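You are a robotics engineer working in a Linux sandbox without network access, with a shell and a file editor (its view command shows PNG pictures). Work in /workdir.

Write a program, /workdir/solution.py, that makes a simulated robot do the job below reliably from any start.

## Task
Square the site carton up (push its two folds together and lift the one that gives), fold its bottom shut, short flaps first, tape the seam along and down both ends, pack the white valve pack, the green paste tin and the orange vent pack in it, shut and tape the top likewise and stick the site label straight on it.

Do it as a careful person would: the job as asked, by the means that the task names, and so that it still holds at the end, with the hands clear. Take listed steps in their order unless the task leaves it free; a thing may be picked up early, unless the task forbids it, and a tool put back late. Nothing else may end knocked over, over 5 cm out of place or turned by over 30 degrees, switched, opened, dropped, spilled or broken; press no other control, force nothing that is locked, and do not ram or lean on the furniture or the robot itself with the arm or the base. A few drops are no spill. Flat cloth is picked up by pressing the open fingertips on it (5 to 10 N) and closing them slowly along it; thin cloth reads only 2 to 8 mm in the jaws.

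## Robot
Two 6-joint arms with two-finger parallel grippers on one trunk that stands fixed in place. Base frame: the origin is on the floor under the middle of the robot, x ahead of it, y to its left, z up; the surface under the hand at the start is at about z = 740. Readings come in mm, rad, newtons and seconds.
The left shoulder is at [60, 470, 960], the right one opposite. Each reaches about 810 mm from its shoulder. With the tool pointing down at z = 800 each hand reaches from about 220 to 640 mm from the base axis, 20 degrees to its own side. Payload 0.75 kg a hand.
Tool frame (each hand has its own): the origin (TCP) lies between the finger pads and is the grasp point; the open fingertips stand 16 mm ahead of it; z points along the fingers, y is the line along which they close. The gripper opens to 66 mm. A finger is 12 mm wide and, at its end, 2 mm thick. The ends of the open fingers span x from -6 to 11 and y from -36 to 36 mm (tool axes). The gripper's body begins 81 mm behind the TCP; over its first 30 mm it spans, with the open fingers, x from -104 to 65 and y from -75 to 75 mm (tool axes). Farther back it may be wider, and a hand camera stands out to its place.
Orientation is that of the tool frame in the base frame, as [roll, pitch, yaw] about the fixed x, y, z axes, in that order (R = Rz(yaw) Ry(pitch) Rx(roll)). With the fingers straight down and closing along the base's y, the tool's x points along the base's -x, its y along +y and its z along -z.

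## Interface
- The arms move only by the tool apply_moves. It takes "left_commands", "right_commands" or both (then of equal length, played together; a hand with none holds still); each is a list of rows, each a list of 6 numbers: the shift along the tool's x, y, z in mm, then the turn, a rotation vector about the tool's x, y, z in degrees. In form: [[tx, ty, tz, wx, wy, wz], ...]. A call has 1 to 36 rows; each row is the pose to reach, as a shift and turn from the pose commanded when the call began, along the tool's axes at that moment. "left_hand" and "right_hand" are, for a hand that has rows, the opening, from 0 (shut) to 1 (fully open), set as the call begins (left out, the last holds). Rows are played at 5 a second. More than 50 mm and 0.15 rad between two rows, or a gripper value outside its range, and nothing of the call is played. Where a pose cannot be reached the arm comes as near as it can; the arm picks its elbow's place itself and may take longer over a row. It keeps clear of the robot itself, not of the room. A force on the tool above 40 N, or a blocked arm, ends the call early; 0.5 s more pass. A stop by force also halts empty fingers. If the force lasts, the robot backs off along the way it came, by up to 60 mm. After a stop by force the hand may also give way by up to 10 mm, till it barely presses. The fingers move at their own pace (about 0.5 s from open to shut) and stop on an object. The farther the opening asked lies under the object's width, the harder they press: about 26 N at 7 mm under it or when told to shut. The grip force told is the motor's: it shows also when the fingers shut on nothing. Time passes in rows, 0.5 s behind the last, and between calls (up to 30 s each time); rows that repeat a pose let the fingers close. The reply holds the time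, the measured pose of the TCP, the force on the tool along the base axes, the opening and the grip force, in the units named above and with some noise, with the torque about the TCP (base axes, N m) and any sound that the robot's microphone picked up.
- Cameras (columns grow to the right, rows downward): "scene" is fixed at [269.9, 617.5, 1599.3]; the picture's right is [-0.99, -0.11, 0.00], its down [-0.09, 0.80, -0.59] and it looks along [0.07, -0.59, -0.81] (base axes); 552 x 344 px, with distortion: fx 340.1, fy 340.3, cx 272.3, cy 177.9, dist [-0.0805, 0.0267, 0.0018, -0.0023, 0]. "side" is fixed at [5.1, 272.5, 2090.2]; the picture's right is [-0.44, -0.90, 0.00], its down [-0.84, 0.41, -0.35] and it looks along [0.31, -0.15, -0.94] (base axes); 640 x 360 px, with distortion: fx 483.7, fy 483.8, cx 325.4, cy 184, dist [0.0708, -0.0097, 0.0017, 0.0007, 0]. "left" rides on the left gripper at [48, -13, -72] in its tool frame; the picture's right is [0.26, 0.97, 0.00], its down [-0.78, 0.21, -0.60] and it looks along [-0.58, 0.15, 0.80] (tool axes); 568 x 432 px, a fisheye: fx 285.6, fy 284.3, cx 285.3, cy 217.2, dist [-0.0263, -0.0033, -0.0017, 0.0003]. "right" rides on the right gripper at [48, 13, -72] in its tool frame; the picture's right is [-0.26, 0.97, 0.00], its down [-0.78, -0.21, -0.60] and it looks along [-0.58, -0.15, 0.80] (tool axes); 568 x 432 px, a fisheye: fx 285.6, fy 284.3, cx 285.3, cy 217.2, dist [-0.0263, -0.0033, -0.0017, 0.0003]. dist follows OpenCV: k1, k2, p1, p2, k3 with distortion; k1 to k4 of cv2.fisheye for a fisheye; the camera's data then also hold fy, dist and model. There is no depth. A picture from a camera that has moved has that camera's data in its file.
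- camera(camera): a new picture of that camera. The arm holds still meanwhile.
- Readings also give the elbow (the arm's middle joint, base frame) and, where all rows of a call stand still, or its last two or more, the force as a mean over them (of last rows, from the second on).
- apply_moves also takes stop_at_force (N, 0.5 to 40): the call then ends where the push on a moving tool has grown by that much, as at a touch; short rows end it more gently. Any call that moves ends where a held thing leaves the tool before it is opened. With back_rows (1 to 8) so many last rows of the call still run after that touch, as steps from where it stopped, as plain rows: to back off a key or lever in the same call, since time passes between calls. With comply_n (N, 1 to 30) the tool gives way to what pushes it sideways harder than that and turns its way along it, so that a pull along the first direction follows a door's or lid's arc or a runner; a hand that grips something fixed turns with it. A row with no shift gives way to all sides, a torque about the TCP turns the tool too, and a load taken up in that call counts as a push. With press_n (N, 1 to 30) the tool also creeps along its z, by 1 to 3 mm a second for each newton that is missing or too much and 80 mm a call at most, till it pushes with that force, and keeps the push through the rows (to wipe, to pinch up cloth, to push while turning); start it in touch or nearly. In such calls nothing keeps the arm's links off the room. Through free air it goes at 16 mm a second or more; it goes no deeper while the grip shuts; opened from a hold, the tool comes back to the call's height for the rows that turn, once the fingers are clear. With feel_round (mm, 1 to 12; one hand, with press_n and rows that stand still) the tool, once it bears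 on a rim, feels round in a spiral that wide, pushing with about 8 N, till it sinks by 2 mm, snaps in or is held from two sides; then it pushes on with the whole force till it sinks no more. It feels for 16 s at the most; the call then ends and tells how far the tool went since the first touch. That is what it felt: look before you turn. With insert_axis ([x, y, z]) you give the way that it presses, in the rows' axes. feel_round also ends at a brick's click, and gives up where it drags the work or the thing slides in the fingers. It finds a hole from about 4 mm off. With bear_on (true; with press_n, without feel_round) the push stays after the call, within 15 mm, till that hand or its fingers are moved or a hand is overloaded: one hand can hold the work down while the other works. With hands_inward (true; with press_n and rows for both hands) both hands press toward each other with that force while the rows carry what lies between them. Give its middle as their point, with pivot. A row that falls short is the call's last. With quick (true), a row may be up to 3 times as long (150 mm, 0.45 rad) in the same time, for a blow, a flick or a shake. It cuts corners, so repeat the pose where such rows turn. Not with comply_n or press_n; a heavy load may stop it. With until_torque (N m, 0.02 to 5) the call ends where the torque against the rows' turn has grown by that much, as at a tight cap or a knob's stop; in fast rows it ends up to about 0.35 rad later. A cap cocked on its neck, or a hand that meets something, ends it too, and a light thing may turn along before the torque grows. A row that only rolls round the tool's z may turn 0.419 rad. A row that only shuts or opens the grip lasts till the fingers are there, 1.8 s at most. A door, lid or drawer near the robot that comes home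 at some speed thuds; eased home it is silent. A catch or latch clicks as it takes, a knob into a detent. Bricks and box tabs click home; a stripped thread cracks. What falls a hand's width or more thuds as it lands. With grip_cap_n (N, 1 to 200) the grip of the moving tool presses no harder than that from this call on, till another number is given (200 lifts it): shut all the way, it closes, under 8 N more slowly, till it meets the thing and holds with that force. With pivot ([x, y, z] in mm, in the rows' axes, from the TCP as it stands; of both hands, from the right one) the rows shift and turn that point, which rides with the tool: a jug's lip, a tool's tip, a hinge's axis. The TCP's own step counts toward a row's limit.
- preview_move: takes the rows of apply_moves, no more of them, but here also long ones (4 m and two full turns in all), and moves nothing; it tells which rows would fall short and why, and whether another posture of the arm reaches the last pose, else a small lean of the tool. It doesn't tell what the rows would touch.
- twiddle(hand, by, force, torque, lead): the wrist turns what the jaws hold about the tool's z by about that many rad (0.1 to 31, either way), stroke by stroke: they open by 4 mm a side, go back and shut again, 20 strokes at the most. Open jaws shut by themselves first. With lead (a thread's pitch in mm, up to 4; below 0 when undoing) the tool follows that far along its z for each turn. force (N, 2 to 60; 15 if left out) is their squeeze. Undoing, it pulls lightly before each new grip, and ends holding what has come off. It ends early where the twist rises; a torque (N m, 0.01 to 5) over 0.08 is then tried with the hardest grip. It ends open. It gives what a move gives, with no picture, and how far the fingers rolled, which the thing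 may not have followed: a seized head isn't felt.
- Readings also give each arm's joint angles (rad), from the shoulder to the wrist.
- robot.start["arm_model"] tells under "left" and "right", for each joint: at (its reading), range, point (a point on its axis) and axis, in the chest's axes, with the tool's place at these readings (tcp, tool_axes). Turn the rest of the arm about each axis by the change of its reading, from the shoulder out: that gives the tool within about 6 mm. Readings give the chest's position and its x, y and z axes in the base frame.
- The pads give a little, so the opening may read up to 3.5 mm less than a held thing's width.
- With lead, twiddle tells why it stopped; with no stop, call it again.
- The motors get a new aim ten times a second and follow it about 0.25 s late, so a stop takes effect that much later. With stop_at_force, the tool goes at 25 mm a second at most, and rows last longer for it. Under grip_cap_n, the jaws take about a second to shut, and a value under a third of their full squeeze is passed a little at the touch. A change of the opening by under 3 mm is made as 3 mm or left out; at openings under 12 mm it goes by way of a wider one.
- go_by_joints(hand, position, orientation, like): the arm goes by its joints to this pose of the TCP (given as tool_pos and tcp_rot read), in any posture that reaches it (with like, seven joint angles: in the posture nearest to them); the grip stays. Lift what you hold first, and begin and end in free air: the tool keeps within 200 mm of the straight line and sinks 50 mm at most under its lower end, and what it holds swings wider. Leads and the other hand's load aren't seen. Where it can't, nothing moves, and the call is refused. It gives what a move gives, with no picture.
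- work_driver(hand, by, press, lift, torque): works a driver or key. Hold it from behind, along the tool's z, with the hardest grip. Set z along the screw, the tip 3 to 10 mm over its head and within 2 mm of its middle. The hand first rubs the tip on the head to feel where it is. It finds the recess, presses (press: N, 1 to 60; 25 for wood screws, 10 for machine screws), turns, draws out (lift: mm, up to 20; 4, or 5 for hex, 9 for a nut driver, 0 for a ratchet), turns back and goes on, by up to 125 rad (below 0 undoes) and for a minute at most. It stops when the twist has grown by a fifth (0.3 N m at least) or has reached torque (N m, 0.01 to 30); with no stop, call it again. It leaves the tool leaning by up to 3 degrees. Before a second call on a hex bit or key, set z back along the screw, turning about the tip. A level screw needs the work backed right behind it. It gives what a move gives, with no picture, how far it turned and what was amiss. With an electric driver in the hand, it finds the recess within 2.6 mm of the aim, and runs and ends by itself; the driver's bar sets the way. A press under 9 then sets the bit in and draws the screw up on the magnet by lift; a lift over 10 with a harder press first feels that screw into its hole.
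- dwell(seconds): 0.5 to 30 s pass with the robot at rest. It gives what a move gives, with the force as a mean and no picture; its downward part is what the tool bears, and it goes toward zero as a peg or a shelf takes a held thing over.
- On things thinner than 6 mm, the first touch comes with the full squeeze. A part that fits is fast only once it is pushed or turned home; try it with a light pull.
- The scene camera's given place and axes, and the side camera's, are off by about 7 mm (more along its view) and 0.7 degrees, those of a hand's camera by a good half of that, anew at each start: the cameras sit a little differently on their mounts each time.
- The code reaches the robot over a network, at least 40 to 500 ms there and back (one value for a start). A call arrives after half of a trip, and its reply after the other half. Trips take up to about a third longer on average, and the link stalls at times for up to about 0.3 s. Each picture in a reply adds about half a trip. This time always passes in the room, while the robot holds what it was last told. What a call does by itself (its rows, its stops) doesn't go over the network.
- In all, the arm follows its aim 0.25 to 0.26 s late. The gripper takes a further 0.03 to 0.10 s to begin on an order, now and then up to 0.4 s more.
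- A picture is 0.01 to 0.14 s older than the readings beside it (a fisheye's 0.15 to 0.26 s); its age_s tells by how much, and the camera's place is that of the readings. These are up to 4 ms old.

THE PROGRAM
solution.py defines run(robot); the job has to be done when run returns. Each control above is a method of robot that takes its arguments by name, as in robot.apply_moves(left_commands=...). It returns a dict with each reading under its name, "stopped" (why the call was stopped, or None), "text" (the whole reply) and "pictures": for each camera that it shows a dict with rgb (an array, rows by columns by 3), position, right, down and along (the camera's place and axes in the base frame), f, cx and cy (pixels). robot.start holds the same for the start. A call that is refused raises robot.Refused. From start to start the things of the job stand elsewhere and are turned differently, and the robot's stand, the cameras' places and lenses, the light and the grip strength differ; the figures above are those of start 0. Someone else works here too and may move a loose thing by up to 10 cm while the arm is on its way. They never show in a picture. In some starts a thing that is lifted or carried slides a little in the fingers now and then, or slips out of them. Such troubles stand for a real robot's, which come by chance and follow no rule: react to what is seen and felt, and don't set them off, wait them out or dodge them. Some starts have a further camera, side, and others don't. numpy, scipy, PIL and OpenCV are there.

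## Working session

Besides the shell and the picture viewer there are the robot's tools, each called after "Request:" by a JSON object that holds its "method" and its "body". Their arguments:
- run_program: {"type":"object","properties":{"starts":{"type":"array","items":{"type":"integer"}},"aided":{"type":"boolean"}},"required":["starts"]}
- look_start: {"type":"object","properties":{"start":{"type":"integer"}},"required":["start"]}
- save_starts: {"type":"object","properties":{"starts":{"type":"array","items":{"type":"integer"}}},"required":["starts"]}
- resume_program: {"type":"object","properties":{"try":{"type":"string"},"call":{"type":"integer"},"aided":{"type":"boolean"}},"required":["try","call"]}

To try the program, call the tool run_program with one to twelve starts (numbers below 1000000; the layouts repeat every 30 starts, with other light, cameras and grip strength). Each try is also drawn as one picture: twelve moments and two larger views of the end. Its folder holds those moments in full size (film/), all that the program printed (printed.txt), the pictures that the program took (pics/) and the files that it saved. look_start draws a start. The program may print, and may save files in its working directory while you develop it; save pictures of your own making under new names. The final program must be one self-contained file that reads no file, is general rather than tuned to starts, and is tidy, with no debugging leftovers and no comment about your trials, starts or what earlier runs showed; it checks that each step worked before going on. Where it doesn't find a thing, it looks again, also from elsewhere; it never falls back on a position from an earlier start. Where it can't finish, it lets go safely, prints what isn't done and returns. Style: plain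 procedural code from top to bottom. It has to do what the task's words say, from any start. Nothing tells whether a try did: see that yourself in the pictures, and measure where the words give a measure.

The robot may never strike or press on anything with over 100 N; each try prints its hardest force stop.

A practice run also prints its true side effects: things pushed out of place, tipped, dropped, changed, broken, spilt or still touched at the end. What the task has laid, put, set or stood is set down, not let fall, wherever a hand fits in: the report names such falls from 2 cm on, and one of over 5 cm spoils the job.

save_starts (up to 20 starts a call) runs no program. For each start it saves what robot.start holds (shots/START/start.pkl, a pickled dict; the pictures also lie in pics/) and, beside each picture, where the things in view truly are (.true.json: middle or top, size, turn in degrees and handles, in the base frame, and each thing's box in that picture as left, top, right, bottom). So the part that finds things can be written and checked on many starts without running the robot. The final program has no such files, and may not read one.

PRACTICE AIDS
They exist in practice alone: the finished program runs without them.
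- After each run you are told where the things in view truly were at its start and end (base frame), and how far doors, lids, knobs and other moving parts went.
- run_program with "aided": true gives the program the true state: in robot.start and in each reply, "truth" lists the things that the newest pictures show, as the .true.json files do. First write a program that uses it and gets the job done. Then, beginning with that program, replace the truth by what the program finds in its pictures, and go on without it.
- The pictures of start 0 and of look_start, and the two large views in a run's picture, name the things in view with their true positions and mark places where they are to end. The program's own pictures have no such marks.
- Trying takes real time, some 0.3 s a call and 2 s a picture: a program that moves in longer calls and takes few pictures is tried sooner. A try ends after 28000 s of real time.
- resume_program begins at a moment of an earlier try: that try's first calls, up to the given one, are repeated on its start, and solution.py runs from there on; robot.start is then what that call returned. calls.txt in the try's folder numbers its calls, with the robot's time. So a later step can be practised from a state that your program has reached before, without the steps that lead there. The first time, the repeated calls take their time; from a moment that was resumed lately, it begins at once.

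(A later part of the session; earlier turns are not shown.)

```bash
cd /workdir && cat src/a_core.py
```

```text
import re
from itertools import product

import numpy as np
import cv2
from scipy.optimize import least_squares
from scipy.spatial.transform import Rotation

X, Y, Z = np.eye(3)
BENCH = 740.0
L, R = "left", "right"
SIDE = {L: -1, R: 1}
TIP = np.array([3.0, 0, 16])  # the middle between the fingertips, in the tool frame
S = {}  # what the program knows: readings, calibration, the things on the bench


class Trouble(Exception):
    """A step did not work and cannot be made good."""


# ---------------------------------------------------------------- geometry

def unit(v):
    v = np.asarray(v, float)
    return v / np.linalg.norm(v)


def pose(p, rotation=None):
    T = np.eye(4)
    T[:3, 3] = p
    if rotation is not None:
        T[:3, :3] = rotation
    return T


def inv(T):
    return pose(-T[:3, :3].T @ T[:3, 3], T[:3, :3].T)


def at(T, points):
    return np.asarray(points, float) @ T[:3, :3].T + T[:3, 3]


def turn(degrees):
    return Rotation.from_rotvec(np.radians(np.asarray(degrees, float))).as_matrix()


def angles(rotation):
    return np.degrees(Rotation.from_matrix(rotation).as_rotvec())


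def rot_z(a):
    c, s = np.cos(a), np.sin(a)
    return np.array([[c, -s, 0], [s, c, 0], [0, 0, 1.0]])


def rot_y(a):
    c, s = np.cos(a), np.sin(a)
    return np.array([[c, 0, s], [0, 1.0, 0], [-s, 0, c]])


def rot_x(a):
    c, s = np.cos(a), np.sin(a)
    return np.array([[1.0, 0, 0], [0, c, -s], [0, s, c]])


def sind(a):
    return np.sin(np.radians(a))


def cosd(a):
    return np.cos(np.radians(a))


def wrap(a, period=360.0):
    return (a + period / 2) % period - period / 2


def placed(x, y, yaw, z=BENCH):
    return pose([x, y, z], rot_z(np.radians(yaw)))


def yaw_of(T):
    return np.degrees(np.arctan2(T[1, 0], T[0, 0]))


def axes(z, x=None, y=None):
    """The orientation that points along z, with its x (or y) as near to the given one as can be."""
    z = unit(z)
    if x is None:
        x = np.cross(y, z)
    x = unit(x - z * np.dot(x, z))
    return np.column_stack([x, np.cross(z, x), z])


def spun(degrees):
    return pose(np.zeros(3), turn(degrees))


def shifted(T, d):
    return pose(T[:3, 3] + d, T[:3, :3])


def turned(T, point, degrees):
    return pose(point, turn(degrees)) @ shifted(T, -np.asarray(point, float))


def tip_at(point, rotation):
    """The tool pose that has the fingertips at a point."""
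    return pose(np.asarray(point, float) - rotation @ TIP, rotation)


def gap(A, B):
    """Shift (mm) and turn (degrees) from pose A to pose B, in base axes."""
    return np.r_[B[:3, 3] - A[:3, 3], angles(B[:3, :3] @ A[:3, :3].T)]


def between(A, B, t):
    d = gap(A, B) * t
    return pose(A[:3, 3] + d[:3], turn(d[3:]) @ A[:3, :3])


# ---------------------------------------------------------------- the arms

LOW = np.array([-3.054, -1.815, 0.035, -3.054, 0.0, -3.054])
HIGH = np.array([3.054, 1.2217, 3.1067, 3.054, 2.199, 3.054])
SOFTNESS = np.radians([0.8, 0.165, 0.13, 0.8, 0.48, 0.9])  # per N m
FRICTION = np.radians([0.13, 0.66, 0.42, 0.16, 0.2, 0.17])
PARKED = np.radians([-12.0, -14.0, 98.0, 0.0, 92.0, 0.0])
SHOULDER = {hand: pose([60, -470 * s, 960]) for hand, s in SIDE.items()}


def links(hand, q):
    """Frames of the upper arm, the forearm, the wrist and the tool."""
    s = SIDE[hand]
    upper = S["shoulder"][hand] @ pose(np.zeros(3), rot_z(s * q[0]) @ rot_y(q[1]))
    fore = upper @ pose([60, 0, 300], rot_y(q[2]))
    wrist = fore @ pose([0, 0, 300], rot_z(s * q[3]) @ rot_y(q[4]))
    return upper, fore, wrist, wrist @ pose([0, 0, 200], rot_z(s * q[5]))


def forward(hand, q):
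    return links(hand, q)[3]


def inverse(hand, T):
    """Joint angles for a tool pose, with the wrist bent forward; None where the arm is too short."""
    s, T = SIDE[hand], inv(S["shoulder"][hand]) @ T
    w = T[:3, 3] - 200 * T[:3, 2]
    out, upper = np.hypot(w[0], w[1]), np.hypot(60, 300)
    c = (w @ w - upper ** 2 - 300 ** 2) / (600 * upper)
    if abs(c) > 1:
        return None
    bend, crank = np.arccos(c), np.arctan2(60, 300)
    waist = np.arctan2(w[1], w[0])
    shoulder = np.arctan2(out, w[2]) - np.arctan2(300 * np.sin(bend), upper + 300 * np.cos(bend)) - crank
    M = (rot_z(waist) @ rot_y(shoulder + bend + crank)).T @ T[:3, :3]
    return np.array([s * waist, shoulder, bend + crank, s * np.arctan2(M[1, 2], M[0, 2]),
                     np.arccos(np.clip(M[2, 2], -1, 1)), s * np.arctan2(M[2, 1], -M[2, 0])])


def to_motors(hand, q):
    """The tool pose that the robot itself reckons for some joint readings."""
    return SHOULDER[hand] @ inv(S["shoulder"][hand]) @ forward(hand, q)


def from_motors(hand, T):
    return inverse(hand, S["shoulder"][hand] @ inv(SHOULDER[hand]) @ T)


def leeway(q):
    """Degrees left to the nearest joint limit, the stretched elbow or the stretched wrist."""
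    if q is None:
        return -90.0
    return np.degrees(min((q - LOW).min(), (HIGH - q).min(), (q[2] - 0.4) / 2))


def sag(hand, q, push=np.zeros(3)):
    """How far the joints give under the arm's weight, its load and a push (N) that it exerts."""
    s = SIDE[hand]
    upper, fore, wrist, tool = links(hand, q)
    axis = np.array([s * Z, upper[:3, 1], fore[:3, 1], s * fore[:3, 2], wrist[:3, 1], s * wrist[:3, 2]])
    lever = np.zeros((6, 3))
    lever[:2] += 5.9 * upper[:3, 2] + upper[:3, 0]
    lever[:3] += 3.3 * fore[:3, 2]
    lever += 0.65 * wrist[:3, 2] - 0.1 * tool[:3, 0]
    weight, centre = S["load"][hand]
    origin = np.array([upper[:3, 3]] * 2 + [fore[:3, 3]] + [wrist[:3, 3]] * 3)
    lever += weight * (at(tool, centre) - origin) / 1000
    torque = np.cross(lever, -Z) - np.cross(at(tool, S["point"][hand]) - origin, push) / 1000
    return SOFTNESS * (torque * axis).sum(1)


def read_pose(reply, hand):
    return pose(reply[hand + "_tool_pos"], Rotation.from_euler("xyz", reply[hand + "_tcp_rot"]).as_matrix())


def joints(hand):
    """The true joint angles, from the last reading."""
    return S["read"][hand] + S["offset"][hand]


def tool(hand):
    return forward(hand, joints(hand))


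def opening(hand):
    return S["reply"][hand + "_grip_width"]


def force(hand):
    return np.array(S["reply"][hand + "_force"], float)


def take_readings(reply):
    S["reply"] = {k: v for k, v in reply.items() if k != "pictures"}
    S["rips"] = S.get("rips", 0) + len(re.findall(r"\brip\b", reply.get("text", "")))
    for hand in SIDE:
        told = np.array(reply[hand + "_joint angles"])[[0, 1, 3, 4, 5, 6]]
        fine = from_motors(hand, read_pose(reply, hand))
        S["read"][hand] = fine if fine is not None and np.abs(fine - told).max() < 0.02 else told


def trust_reading(hand):
    """In free air the reading shows where the motors are aimed."""
    q = S["read"][hand]
    S["command"][hand] = to_motors(hand, q - sag(hand, q) + FRICTION * S["drag"][hand])
    S["aim"][hand], S["push"][hand] = joints(hand), np.zeros(3)


def commands(hand, path, push):
    """Motor poses that bring the true tool along a path of joint angles, against sag and friction."""
    out, before, drag = [], S["aim"][hand], S["drag"][hand]
    for q, now in zip(path, np.linspace(S["push"][hand], push, len(path) + 1)[1:]):
        drag = np.clip(drag + (q - before) / 0.002, -1, 1)
        before = q
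        out.append((to_motors(hand, q - S["offset"][hand] - sag(hand, q, now) + FRICTION * drag), drag, q, now))
    return out


def play(paths, grip=None, push=None, **options):
    """Play joint paths of equal length, a row a point. True if they ended at a touch that was asked for.

    The hands named in push bear on something, with a force that changes steadily to the one given."""
    push = push or {}
    steps = {hand: commands(hand, path, push.get(hand, np.zeros(3))) for hand, path in paths.items()}
    first = {hand: S["command"][hand] for hand in paths}
    rows = {hand: [] for hand in paths}
    for k in range(len(next(iter(steps.values())))):
        hops = [gap(first[hand], steps[hand][k][0]) for hand in paths]
        parts = int(max(max(np.linalg.norm(d[:3]) / 48, np.linalg.norm(d[3:]) / 8.3) for d in hops)) + 1
        for hand in paths:
            T, *rest = steps[hand][k]
            rows[hand] += [(between(first[hand], T, (i + 1) / parts), *rest) for i in range(parts)]
            first[hand] = T
    total = len(rows[hand])
    size = -(-total // -(-total // 36))
    for k in range(0, total, size):
        call = dict(options)
        for hand in paths:
            moves = [inv(S["command"][hand]) @ T for T, *_ in rows[hand][k:k + size]]
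            call[hand + "_commands"] = [np.r_[M[:3, 3], angles(M[:3, :3])].round(3).tolist() for M in moves]
            if grip and hand in grip and k == 0:
                call[hand + "_hand"] = float(np.clip(grip[hand] / 66, 0, 1))
        reply = S["robot"].apply_moves(**call)
        take_readings(reply)
        stopped = reply["stopped"] or ""
        for hand in paths:
            S["command"][hand], S["drag"][hand], S["aim"][hand], S["push"][hand] = rows[hand][k:k + size][-1]
            if stopped or hand not in push:
                trust_reading(hand)
        if "now the measured" in stopped:
            S["command"] = {hand: read_pose(reply, hand) for hand in SIDE}
        if "held thing left" in stopped and all(S["held"][hand] is None for hand in SIDE if f"{hand} hand" in stopped):
            done = min(k + int(re.search(r"row (\d+)", stopped)[1]), total) - 1
            rest = {hand: [q for _, _, q, _ in rows[hand][done:]] if hand in paths
                    else [S["aim"][hand]] * (total - done) for hand in SIDE}
            return play(rest, push={**{h: S["push"][h] for h in SIDE if h not in paths}, **push}, **options)
        if stopped and "stop_at_force" not in options:
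            raise Trouble(stopped)
        if stopped:
            return True
    return False


def paced(paths, speed):
    """Resample joint paths of equal length to rows at a tool speed (mm/s), easing in and out."""
    cost = 0
    for hand, path in paths.items():
        tools = [forward(hand, q) for q in path]
        hops = np.array([gap(a, b) for a, b in zip(tools, tools[1:])])
        cost = np.maximum(cost, np.maximum.reduce([
            np.linalg.norm(hops[:, :3], axis=1), 5.0 * np.linalg.norm(hops[:, 3:], axis=1),
            170 * np.abs(np.diff(path, axis=0)).max(1)]))
    way = np.r_[0, np.cumsum(cost + 1e-6)]
    count = int(way[-1] / (speed / 5)) + 1
    pace = np.minimum(1.0, 0.4 * np.minimum(np.arange(1, count + 3), np.arange(count + 2, 0, -1)))
    if way[-1] < 8:
        pace = np.ones(1)
    marks = np.cumsum(pace) / pace.sum() * way[-1]
    return {hand: np.column_stack([np.interp(marks, way, column) for column in np.array(path).T])
            for hand, path in paths.items()}


def solved(hand, poses):
    path = [inverse(hand, T) for T in poses]
    if any(leeway(q) < 0 for q in path):
        raise Trouble(f"the {hand} arm cannot reach along its way")


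def follow(ways, speed=150, **options):
    """Lead the tools through lists of poses of equal length, in straight lines."""
    paths = {}
    for hand, way in ways.items():
        way = [forward(hand, S["aim"][hand])] + list(way)
        parts = max(1, 12 // (len(way) - 1))
        paths[hand] = solved(hand, way[:1] + [between(a, b, (i + 1) / parts)
                                              for a, b in zip(way, way[1:]) for i in range(parts)])
    return play(paced(paths, speed), **options)


def swing(goals, speed=200, **options):
    """Go to joint angles on a straight line of the joints."""
    return play(paced({hand: np.linspace(S["aim"][hand], q, 16) for hand, q in goals.items()}, speed), **options)


def settle(goals, within=1.5):
    """Take out what the soft joints have left over at poses in free air."""
    for _ in range(3):
        off = {hand: T for hand, T in goals.items() if np.linalg.norm(gap(tool(hand), T)[:3]) > within}
        if not off:
            return
        play({hand: solved(hand, [T]) for hand, T in off.items()})


def bear(push, rows=4):
    """Change the force with which the hands push where they stand."""
    return play({hand: [S["aim"][hand]] * rows for hand in push}, push=push)


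def set_grip(hand, width, rows=3, **options):
    """Work the fingers while the arm stands still."""
    reply = S["robot"].apply_moves(**{hand + "_commands": [[0.0] * 6] * rows,
                                      hand + "_hand": float(np.clip(width / 66, 0, 1))}, **options)
    take_readings(reply)
    return opening(hand)


def carry(hand, balls=None, weight=0.0, centre=TIP, point=TIP):
    """Note what a hand holds, in its tool frame: its shape, its weight (N) and centre, and the point it pushes with."""
    S["held"][hand], S["load"][hand], S["point"][hand] = balls, (weight, centre), point


def begin(robot):
    S.update(robot=robot, shoulder=dict(SHOULDER))
    S.update({name: {} for name in ("read", "command", "aim", "push", "offset", "drag", "held", "load", "point",
                                    "mount", "told_mount", "white", "at", "room")})
    take_readings(robot.start)
    for hand in SIDE:
        S["offset"][hand] = S["drag"][hand] = np.zeros(6)
        carry(hand)
        S["mount"][hand] = S["told_mount"][hand] = (
            inv(read_pose(robot.start, hand)) @ told_place(robot.start["pictures"][hand]))
        trust_reading(hand)


# ---------------------------------------------------------------- the cameras

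def told_place(picture):
    u, _, v = np.linalg.svd(np.column_stack([picture["right"], picture["down"], picture["along"]]))
    return pose(picture["position"], u @ v)


def place_of(view):
    """Where the hand camera of a picture truly was."""
    hand = view["name"]
    return forward(hand, view["read"] + S["offset"][hand]) @ S["mount"][hand]


def look(hand):
    """A new picture of a hand's camera, with its true place."""
    take_readings(S["robot"].dwell(seconds=0.5))
    view = dict(S["robot"].camera(camera=hand)["pictures"][hand], name=hand)
    q = from_motors(hand, told_place(view) @ inv(S["told_mount"][hand]))
    view["read"] = q if q is not None and np.abs(q - S["read"][hand]).max() < 0.03 else S["read"][hand]
    view["place"] = place_of(view)
    view["arms"] = np.vstack([arm_balls(arm, joints(arm), laden=False) for arm in SIDE])
    return view


def project(view, points):
    """Pixels of points in the base frame."""
    points = np.asarray(points, float)
    x, y, z = at(inv(view["place"]), points.reshape(-1, 3)).T
    k = view["dist"]
    if view["model"] == "fisheye":
        r = np.hypot(x, y) + 1e-9
        t = np.arctan2(r, z)
        t2 = np.minimum(t * t, 2.5)
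        g = t * (1 + t2 * (k[0] + t2 * (k[1] + t2 * (k[2] + t2 * k[3])))) / r
        u, v = x * g, y * g
    else:
        x, y = x / np.maximum(z, 1.0), y / np.maximum(z, 1.0)
        r2 = np.minimum(x * x + y * y, 1.5)
        g = 1 + r2 * (k[0] + r2 * (k[1] + r2 * k[4]))
        u = x * g + 2 * k[2] * x * y + k[3] * (r2 + 2 * x * x)
        v = y * g + 2 * k[3] * x * y + k[2] * (r2 + 2 * y * y)
    pixels = np.stack([u * view["f"] + view["cx"], v * view["fy"] + view["cy"]], -1)
    return pixels.reshape(points.shape[:-1] + (2,))


def in_picture(view, pixels, rim=4):
    rows, columns = view["rgb"].shape[:2]
    u, v = pixels[..., 0], pixels[..., 1]
    inside = (u > rim) & (v > rim) & (u < columns - 1 - rim) & (v < rows - 1 - rim)
    if view["model"] == "fisheye":
        inside &= np.hypot(u - view["cx"], v - view["cy"]) < 0.98 * view["f"] - rim
    return inside


def grid(corner, right, down, columns, rows):
    return (np.asarray(corner, float) + np.arange(columns)[None, :, None] * np.asarray(right, float)
            + np.arange(rows)[:, None, None] * np.asarray(down, float))


def sampled(view, points, image=None):
    """What a picture shows at an array (rows, columns, 3) of points, and which of them are in it."""
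    pixels = project(view, points).astype(np.float32)
    image = view["rgb"] if image is None else image
    return cv2.remap(image, pixels[..., 0], pixels[..., 1], cv2.INTER_LINEAR), in_picture(view, pixels)


# ---------------------------------------------------------------- calibration

SURVEY = np.radians([[-26, 10, 110, 61, 65, 99], [53, 7, 100, 4, 60, 83], [34, 29, 74, 34, 82, 42],
                     [47, 46, 59, -35, 83, -120], [66, 25, 86, -48, 99, -111], [36, -32, 154, -66, 50, -48],
                     [-57, -23, 141, 54, 66, 8]])


def bench_marks(view):
    """Marks in the grain of the bench: their places on it, their looks and their rays in the camera."""
    eye = view["place"][:3, 3]
    points = grid([230, eye[1] - 450, BENCH], X, Y, 620, 900)
    flat, inside = sampled(view, points)
    inside &= np.linalg.norm(points - eye, axis=2) < 1.9 * (eye[2] - BENCH)
    grey = cv2.GaussianBlur(cv2.cvtColor(flat, cv2.COLOR_RGB2GRAY), (0, 0), 0.8)
    sift = cv2.SIFT_create(contrastThreshold=0.008, edgeThreshold=8)
    found = sift.detect(grey, cv2.erode(inside.astype(np.uint8), np.ones((9, 9))))
    found = sorted({k.pt: k for k in found}.values(), key=lambda k: -k.response)[:1500]
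    if len(found) < 12:
        return None
    for k in found:
        k.angle = 0
    found, looks = sift.compute(grey, found)
    places = points[0, 0] + np.array([[*k.pt, 0] for k in found])
    return places, looks, at(inv(view["place"]), places)


def shared_marks(a, b, reach):
    """Rays to the marks that two pictures have in common."""
    unlike = (a[1] ** 2).sum(1)[:, None] + (b[1] ** 2).sum(1) - 2 * a[1] @ b[1].T
    unlike[np.hypot(a[0][:, :1] - b[0][:, 0], a[0][:, 1:2] - b[0][:, 1]) > reach] = 1e9
    partner, best = unlike.argmin(1), np.partition(unlike, 1, axis=1)
    i = np.flatnonzero((best[:, 0] < 0.7 * best[:, 1]) & (best[:, 0] < 260 ** 2)
                       & (unlike.argmin(0)[partner] == np.arange(len(partner))))
    if len(i) < 12:
        return None
    _, fits = cv2.findHomography(a[0][i, :2], b[0][partner[i], :2], cv2.RANSAC, 1.5)
    if fits is None or fits.sum() < 12:
        return None
    i = i[fits.ravel() > 0]
    return a[2][i], b[2][partner[i]]


def calibrate(views):
    """Find the errors of joints, hand cameras and shoulders that make all pictures of the bench agree."""
    spread = np.tile([1, 0.7, 0.5, 2, 1.5, 2.5, 4, 4, 4, 0.35, 0.35, 0.35, 2, 2.5, 2, 0.3, 0.5, 0.01], 2)

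    def adopt(errors):
        for hand, e in zip(SIDE, errors.reshape(2, -1)):
            S["offset"][hand] = np.radians(e[:6])
            S["mount"][hand] = shifted(spun(e[9:12]) @ S["told_mount"][hand], e[6:9])
            S["shoulder"][hand] = SHOULDER[hand] @ pose(e[12:15], turn(e[15:]))
        for view in views:
            view["place"] = place_of(view)

    def mismatch(errors):
        adopt(errors)
        places = np.array([view["place"] for view in views])
        hits, ranges = [], 0
        for index, ray in ((first, rays_a), (second, rays_b)):
            way = np.einsum("nij,nj->ni", places[index, :3, :3], ray)
            way *= ((BENCH - places[index, 2, 3]) / way[:, 2])[:, None]
            hits.append(places[index, :2, 3] + way[:, :2])
            ranges = ranges + np.linalg.norm(way, axis=1)
        return (hits[0] - hits[1]) * (600 / ranges)[:, None]

    errors = np.zeros(36)
    for reach, scales in ((110, (30, 10, 4, 2, 1)), (6, (1, 0.7, 0.7))):
        marks = [bench_marks(view) for view in views]
        pairs = [(i, j, shared_marks(marks[i], marks[j], reach))
                 for i in range(len(views)) for j in range(i) if marks[i] and marks[j]]
        pairs = [p for p in pairs if p[2]]
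        if sum(views[i]["name"] != views[j]["name"] for i, j, _ in pairs) < 2 or len(pairs) < len(views):
            return False
        first, second = (np.concatenate([[p[k]] * len(p[2][0]) for p in pairs]) for k in (0, 1))
        rays_a, rays_b = (np.vstack([p[2][k] for p in pairs]) for k in (0, 1))
        share = np.concatenate([[min(1.0, 30 / len(p[2][0]))] * len(p[2][0]) for p in pairs])
        for scale in scales:
            for _ in range(2):
                miss = mismatch(errors)
                weight = np.repeat(share / (scale ** 2 + (miss ** 2).sum(1)), 2)
                slope = np.column_stack([(mismatch(errors + d) - miss).ravel() * 1e3 for d in np.eye(36) / 1e3])
                errors = errors - np.linalg.solve(slope.T @ (slope * weight[:, None]) + np.diag(spread ** -2.0),
                                                  slope.T @ (miss.ravel() * weight) + errors / spread ** 2)
        left_over = np.median(np.linalg.norm(mismatch(errors), axis=1))
    for hand in SIDE:
        S["aim"][hand] = joints(hand)
    S["fit"] = (len(pairs), len(first), left_over, errors)
    return left_over < 1.5


def survey():
    """Look the bench over with both hand cameras and calibrate the arms on what they saw."""
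    views = []
    swing({hand: PARKED for hand in SIDE})
    for extra in (0.0, 0.12):
        for hand in SIDE:
            for q in SURVEY:
                swing({hand: q - [extra, 0, extra / 2, 0, 0, 2 * extra]})
                views.append(look(hand))
            swing({hand: PARKED})
        if calibrate(views):
            return views
    raise Trouble("the arms could not be calibrated on the bench")
```

```bash
cd /workdir && cat src/b_room.py src/c_carton.py src/f_poses.py
```

```text
# ---------------------------------------------------------------- keeping clear

def lattice(xs, ys, zs, radius):
    return np.array([[x, y, z, radius] for x in xs for y in ys for z in zs], float)


FINGER = np.vstack([lattice(np.array([-1, 0, 1]) * wide + (z + 64) / 24, [r, thick - r], [z], r)
                    for z, wide, thick, r in ((14, 4, 2, 1), (4, 6, 6, 2), (-8, 9, 10, 3), (-20, 11, 14, 4),
                                              (-34, 14, 21, 5), (-48, 18, 26, 6), (-64, 18, 26, 6))])
HAND = np.vstack([lattice([-11, 11], np.linspace(-64, 64, 9), [-86], 11),
                  lattice([30, 52], [-22, 0, 22], [-80], 14),
                  lattice([-46, -65, -84, -103], [-11, 11], [-107, -125], 11),
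                  lattice([0], [0], np.linspace(-125, -205, 5), 38)])


def grip_balls(width):
    """The gripper as balls (x, y, z, radius) in the tool frame."""
    finger = FINGER + [0, width / 2, 0, 0]
    return np.vstack([finger, finger * [1, -1, 1, 1], HAND])


def moved(T, balls):
    return np.column_stack([at(T, balls[:, :3]), balls[:, 3]])


def arm_balls(hand, q, width=None, laden=True):
    upper, fore, _, T = links(hand, q)
    held = [moved(T, S["held"][hand])] if laden and S["held"][hand] is not None else []
    return np.vstack([moved(T, grip_balls(opening(hand) if width is None else width)),
                      moved(fore, lattice([0], [0], np.linspace(0, 280, 8), 38)),
                      moved(upper, lattice([0], [0], [180, 240, 290], 45))] + held)


def block(T, size, centre=(0, 0, 0)):
    return inv(T @ pose(centre)), np.asarray(size, float) / 2


def room(skip=()):
    return [b for name, blocks in S["room"].items() if name not in skip for b in blocks]


def distance(balls, blocks):
    """The least distance between some balls and some blocks."""
    if not blocks:
        return 999.0
    back, half = np.array([b[0] for b in blocks]), np.array([b[1] for b in blocks])
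    d = np.abs(balls[:, :3] @ back[:, :3, :3].transpose(0, 2, 1) + back[:, None, :3, 3]) - half[:, None]
    return (np.linalg.norm(np.maximum(d, 0), axis=2) + np.minimum(d.max(2), 0) - balls[:, 3]).min()


def apart(a, b):
    a, b = a[a[:, 3] > 4.5], b[b[:, 3] > 4.5]
    d2 = (a[:, :3] ** 2).sum(1)[:, None] + (b[:, :3] ** 2).sum(1) - 2 * a[:, :3] @ b[:, :3].T
    return (np.sqrt(np.maximum(d2, 0)) - a[:, 3:] - b[:, 3]).min()


def other(hand):
    return "left" if hand == "right" else "right"


def ease(q):
    """Degrees to the nearest joint limit or stretched joint, where the wrist's counts as well."""
    return leeway(q) if q is None else min(leeway(q), np.degrees(q[4]) - 8)


def margin(hand, poses, skip=(), width=None, beside=None, extra=()):
    """How well an arm can take a run of poses: the least of its clearance (mm) and three times its ease.

    It is to keep clear of the room, of some extra blocks and of the balls beside it."""
    path = [inverse(hand, T) for T in poses]
    least = 3 * min(ease(q) for q in path)
    if least < 0:
        return least - 50
    if len(path) > 1 and np.abs(np.diff(path, axis=0)).max() > 1.7:
        return -50.0
    blocks = room(skip) + list(extra)
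    for q in path:
        balls = arm_balls(hand, q, width)
        least = min(least, distance(balls, blocks), 999 if beside is None else apart(balls, beside))
    return least


def choose(rate, options, enough=20.0):
    """The first option that is rated well enough, or else the best one; with its rating."""
    best = (-9999.0, None)
    for option in options:
        best = max(best, (rate(*option), option), key=lambda b: b[0])
        if best[0] >= enough:
            break
    return best


def route(hand, goal, skip=(), keep=25.0):
    """Corners of a way in joint angles that keeps clear of the room and the other arm."""
    start, blocks, partner = S["aim"][hand], room(skip), arm_balls(other(hand), S["aim"][other(hand)])

    def free(q):
        balls = arm_balls(hand, q)
        return min(distance(balls, blocks), apart(balls, partner) - 10)

    ends = [(q, free(q) - 2) for q in (start, goal)]

    def passable(a, b):
        count = int(np.abs(b - a) @ [600, 600, 500, 250, 300, 150] / 25) + 2
        way = np.linspace(a, b, count)
        for q in way[np.argsort(np.arange(count) * 0.618 % 1)]:
            if free(q) < min(keep, *(there + 40 * np.abs(q - end).max() for end, there in ends)):
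                return False
        return True

    if passable(start, goal):
        return [start, goal]
    chance = np.random.default_rng(0)
    trees = [[[start]], [[goal]]]
    for k in range(900):
        mine, theirs = trees[k % 2], trees[1 - k % 2]
        way = mine[chance.integers(len(mine))]
        lift = np.array([0, -0.5, -0.2, 0, 0, 0]) * chance.random()
        q = way[-1] + (theirs[0][0] - way[-1]) * chance.random() * 0.5 + lift + chance.normal(0, 0.08 + k / 2500, 6)
        if ease(q) < 2 or not passable(way[-1], q):
            continue
        mine.append(way + [q])
        for rest in sorted(theirs, key=lambda w: np.abs(w[-1] - q).sum())[:2]:
            if passable(q, rest[-1]):
                corners = mine[-1] + rest[::-1] if k % 2 == 0 else rest + mine[-1][::-1]
                short = [0]
                while short[-1] < len(corners) - 1:
                    i = short[-1]
                    short.append(next(j for j in range(len(corners) - 1, i, -1)
                                      if j == i + 1 or passable(corners[i], corners[j])))
                return [corners[i] for i in short]
    raise Trouble(f"no clear way was found for the {hand} arm")


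def make_way(hand, poses):
    """Park the other arm, if it is idle and would be in the way at some poses."""
    idle = other(hand)
    if opening(idle) > 60 and not S["push"][idle].any():
        beside = arm_balls(idle, S["aim"][idle])
        if min(apart(arm_balls(hand, q), beside) for q in solved(hand, poses)) < 45:
            travel(idle, PARKED)


def travel(hand, goal, skip=(), speed=200, then=(), **options):
    """Take an arm through free air to joint angles, or to a tool pose from which it then goes on through others."""
    if goal.shape == (4, 4):
        make_way(hand, [goal, *then])
        goal = solved(hand, [goal])[0]
    for q in route(hand, goal, skip)[1:]:
        swing({hand: q}, speed, **options)


def backed(T, by):
    return T @ pose([0, 0, -by])


def withdraw(hand, back=0.0, rise=0.0, speed=70):
    """Draw a hand back along its fingers and then lift it, as far as its joints allow."""
    T = tool(hand)
    way = [backed(T, d) for d in np.arange(5, back + 1, 5)] + [shifted(backed(T, back), d * Z) for d in np.arange(5, rise + 1, 5)]
    way = [W for W in way if leeway(inverse(hand, W)) > 1]
    if way:
        follow({hand: way}, speed)


def furnish(edge):
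    """The fixed things: the bench from its front edge on, and the robot's own stand."""
    S["room"]["bench"] = [block(pose([edge + 400, 0, BENCH - 100]), [800, 2400, 200])]
    S["room"]["stand"] = [block(pose([-10, 0, 735]), [400, 1300, 200])]


# ---------------------------------------------------------------- the carton's shape

LENGTH, WIDTH, HEIGHT, BOARD, FLAP = 227.0, 157.0, 105.5, 3.5, 76.0
STILTS = 51.0 + FLAP  # height of the carton's middle when it stands on straight flaps
FAR, BACK, NEAR, FRONT = range(4)  # its sides, along +x, +y, -x and -y; FAR and NEAR are the short ones
SIDES = ("far", "back", "near", "front")
OPEN, SHUT = (0, 0, 0, 0), (90, 90, 90, 90)


def carton(K, upper=OPEN, lower=OPEN, shear=0.0):
    """K is its middle, with x along its length and z toward the upper flaps; flaps count degrees inward."""
    return dict(K=K, upper=np.array(upper, float), lower=np.array(lower, float), shear=shear)


def lying(B, angle, upper=OPEN, lower=OPEN):
    """The carton on its front wall, whose middle is at B, with the short walls raised by an angle."""
    return carton(B @ pose([75 * cosd(angle), 0, BOARD + 75 * sind(angle)], turn(90 * X)), upper, lower, angle - 90)


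def hinge(box, side, end=1):
    """Frame of a flap's crease: x along it, y inward, z along the straight flap."""
    across = rot_z(np.radians(box["shear"])) @ Y
    if side in (FAR, NEAR):
        out, middle, rise = (1 - side) * np.cross(across, Z), (1 - side) * 110 * X, 47.0
    else:
        out, middle, rise = (2 - side) * Y, (2 - side) * 75 * across, 51.0
    return box["K"] @ pose(middle + out * BOARD / 2 + end * rise * Z, np.column_stack([np.cross(-out, end * Z), -out, end * Z]))


def flap(box, side, angle, end=1):
    """Frame of a flap that is folded inward by an angle."""
    return hinge(box, side, end) @ pose(np.zeros(3), rot_x(-np.radians(angle)))


def carton_parts(box, without=()):
    parts = []
    for side in range(4):
        span, rise = (150, 47) if side in (FAR, NEAR) else (220, 51)
        parts.append(part(hinge(box, side), [span + 2, BOARD, 2 * rise + 2], "card", [0, 0, -rise]))
        parts += [part(flap(box, side, box[name][side], end), [span - 4, BOARD, FLAP], "card", [0, 0, FLAP / 2])
                  for end, name in ((1, "upper"), (-1, "lower")) if end < 0 or side not in without]
    return parts


def outline(parts, spacing=30.0):
    """Balls along the edges of some flat parts."""
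    balls = []
    for T, _, half, _ in parts:
        steps = [np.linspace(-h, h, int(2 * h / spacing) + 2) if h > 5 else [0.0] for h in half]
        points = lattice(*steps, 2.0)
        balls.append(moved(T, points[(np.abs(points[:, :3]) > half - 1e-6).any(1)]))
    return np.vstack(balls)


# ---------------------------------------------------------------- the hands' poses at the carton

def stop_finger(B, lean, sense, back=0.0):
    """The shut left fingers on the bench against the left fold of the flat carton."""
    return B @ tip_at([-112 - back, 0, 1.5 + 5 * sind(lean)], turn(-lean * X) @ axes([sind(33), 0, cosd(147)], x=-sense * Y))


def fold_fork(B, angle, lean, back=0.0, low=2.0):
    """The right fingers, 24 mm apart, astride the right fold; the lower tip lies low mm under the top at first."""
    tilt = min(25 + angle / 2, 50, 90 - angle / 2)
    depth = min(24 * sind(tilt), low + angle / 2)
    under = max(depth - BOARD - BOARD * cosd(angle), 0) / np.tan(np.radians(max(angle, 90 - tilt)))
    lower = np.array([110 + (150 * cosd(angle) + BOARD * sind(angle) - under) + back, 0, 7 + 150 * sind(angle) - depth])
    rotation = turn(-tilt * -Y) @ turn(-lean * X) @ axes(-Z, x=-Y)
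    return B @ tip_at(lower + 12 * np.array([-cosd(tilt), 0, sind(tilt)]), rotation)


def deep_pinch(box, side, along, lean, sense, short=0.0, pitch=0.0):
    """The fingers astride an upper flap and down to the wall under it, or short of that by some mm."""
    rotation = turn(pitch * X) @ axes([-sense * sind(lean), 0, -cosd(lean)], y=sense * Y)
    tip = [along + short * sense * sind(lean), 0, FLAP - 87 + 0.4 * abs(lean - 10) + short]
    return hinge(box, side) @ tip_at(tip, rotation)


def finger_on(box, side, angle, tilt, width, reach=52.0):
    """The right hand with its outer fingertip on the outside of a flap, and its body leaning inward by a tilt."""
    lean, sense, along = {NEAR: (-13, -1, -30), FAR: (13, 1, 30), FRONT: (0, 1, 10)}[side]
    rotation = turn(-tilt * X) @ axes([sind(lean), 0, -cosd(lean)], y=sense * Y)
    point = turn(-angle * X) @ [along, -BOARD / 2, reach]
    return hinge(box, side) @ tip_at(point + rotation[:, 1] * sense * width / 2, rotation)


def end_pinch(box, angle, slope, sense):
    """The left hand on the near end of the back flap."""
    return flap(box, BACK, angle) @ tip_at([78, 0, 55], axes([-cosd(slope), 0, -sind(slope)], y=sense * Y))


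def wedge(box, height):
    """The open right fingers between the tips of the short flaps."""
    return box["K"] @ tip_at([0, 5, 47 + height], axes([0, sind(2), -cosd(2)], x=-Y))


def on_top(K, x, y, heading, tilt, camera_up, height=0.0):
    """Fingertips side by side on the shut carton's top; the tool points along a heading, tilted from upright."""
    way = np.array([cosd(heading), sind(heading), 0])
    return K @ tip_at([x, y, HEIGHT / 2 + 5 * sind(tilt) + height], axes(way * sind(tilt) - Z * cosd(tilt), x=camera_up * way))


def gun_grip(slant):
    """The tool in the gun's frame, on its handle and slanted toward its nose."""
    return pose([-58, -18, 23], axes([sind(slant), 0, -cosd(slant)], x=X))


GUN_GRIP = gun_grip(45)
ROLLER = np.array([141.0, -50, 29])
GUN_BALLS = np.vstack([lattice(np.linspace(-142, -30, 7), [-18], [29], 12), lattice([141], [-50], [15, 29, 43], 12.5),
                       lattice([100, 120], [-30], [13, 29, 45], 12),
                       [[34 + 40 * cosd(a), 8 + 40 * sind(a), z, 15] for a in range(0, 360, 30) for z in (19, 39)]])


def gun_on(K, x, z, pitch):
    """The gun's frame with its roller's axle at x and z in the plane of the seam, nose down by a pitch."""
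    rotation = turn(pitch * Y) @ turn(90 * X)
    return K @ pose(np.array([x, 0, z]) - rotation @ ROLLER, rotation)


def on_edge(K, end, tilt, sense, skew, width=44.0):
    """Open fingers astride an upright edge, the far front one (end 1) or the near back one (-1)."""
    inward = end * np.array([-cosd(45 + skew), sind(45 + skew), 0])
    middle = end * np.array([LENGTH - width * sind(45 + skew), width * cosd(45 + skew) - WIDTH, 0]) / 2
    return K @ tip_at(middle - 20 * Z - inward * (5 + 4 * abs(sind(tilt))),
                      axes(inward * cosd(tilt) - Z * sind(tilt), y=sense * np.cross(Z, inward)))


def label_grip(skew):
    """The left tool in the label's frame, pinching its near end."""
    return tip_at([-42, 0, 0], axes([cosd(22), 0, -sind(22)], y=-Z) @ turn(skew * Y))


def size_of(name):
    return THINGS[name][0][0]


def good_grip(name, heading, lean, slide=0.0, roll=0.0, depth=15.0):
    """The tool in a good's frame, with the fingertips some way down its sides."""
    rotation = turn(roll * X) @ axes([sind(lean), 0, -cosd(lean)], x=-X)
    return spun(heading * Z) @ tip_at([lean / 4 + slide, 0, size_of(name)[2] - depth], rotation)


def packing_grip(name, heading=0):
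    return good_grip(name, heading, 25, {"valve pack": 17, "paste tin": -3, "vent pack": 3}[name])


def headings(name):
    return range(0, 360, 15) if name == "paste tin" else (0, 180)


def stowing(K, name, middle=0.0):
    """The packing hand's ways into the carton and out again: it enters in the middle and leans toward an end."""
    end, grip = {"valve pack": -1, "paste tin": 1, "vent pack": 0}[name], packing_grip(name)

    def hand(x, y, rise, tilt):
        foot = [x + (99 + size_of(name)[2] / 2) * sind(tilt), y - grip[0, 3],
                8 - HEIGHT / 2 + rise + size_of(name)[1] / 2 * abs(sind(tilt))]
        return K @ pose(foot, turn(-tilt * Y) @ turn(90 * Z)) @ grip

    inward = [hand(middle, 18, 185, 0), hand(middle, 20, 110, 0), hand(middle, 30, 48, 0),
              hand(16 * end, 30, 30, 22 * end), hand(16 * end, 30, 5, 22 * end)]
    return inward, [hand(16 * end, 30, 35, 22 * end), hand(middle, 30, 60, 0), hand(middle, 30, 185, 0)]


def laying(K, x, height, skew):
    """The left hand with the label's near end at x over the carton's top."""
    return K @ pose([x + 42, 32, HEIGHT / 2 + height]) @ label_grip(skew)
```

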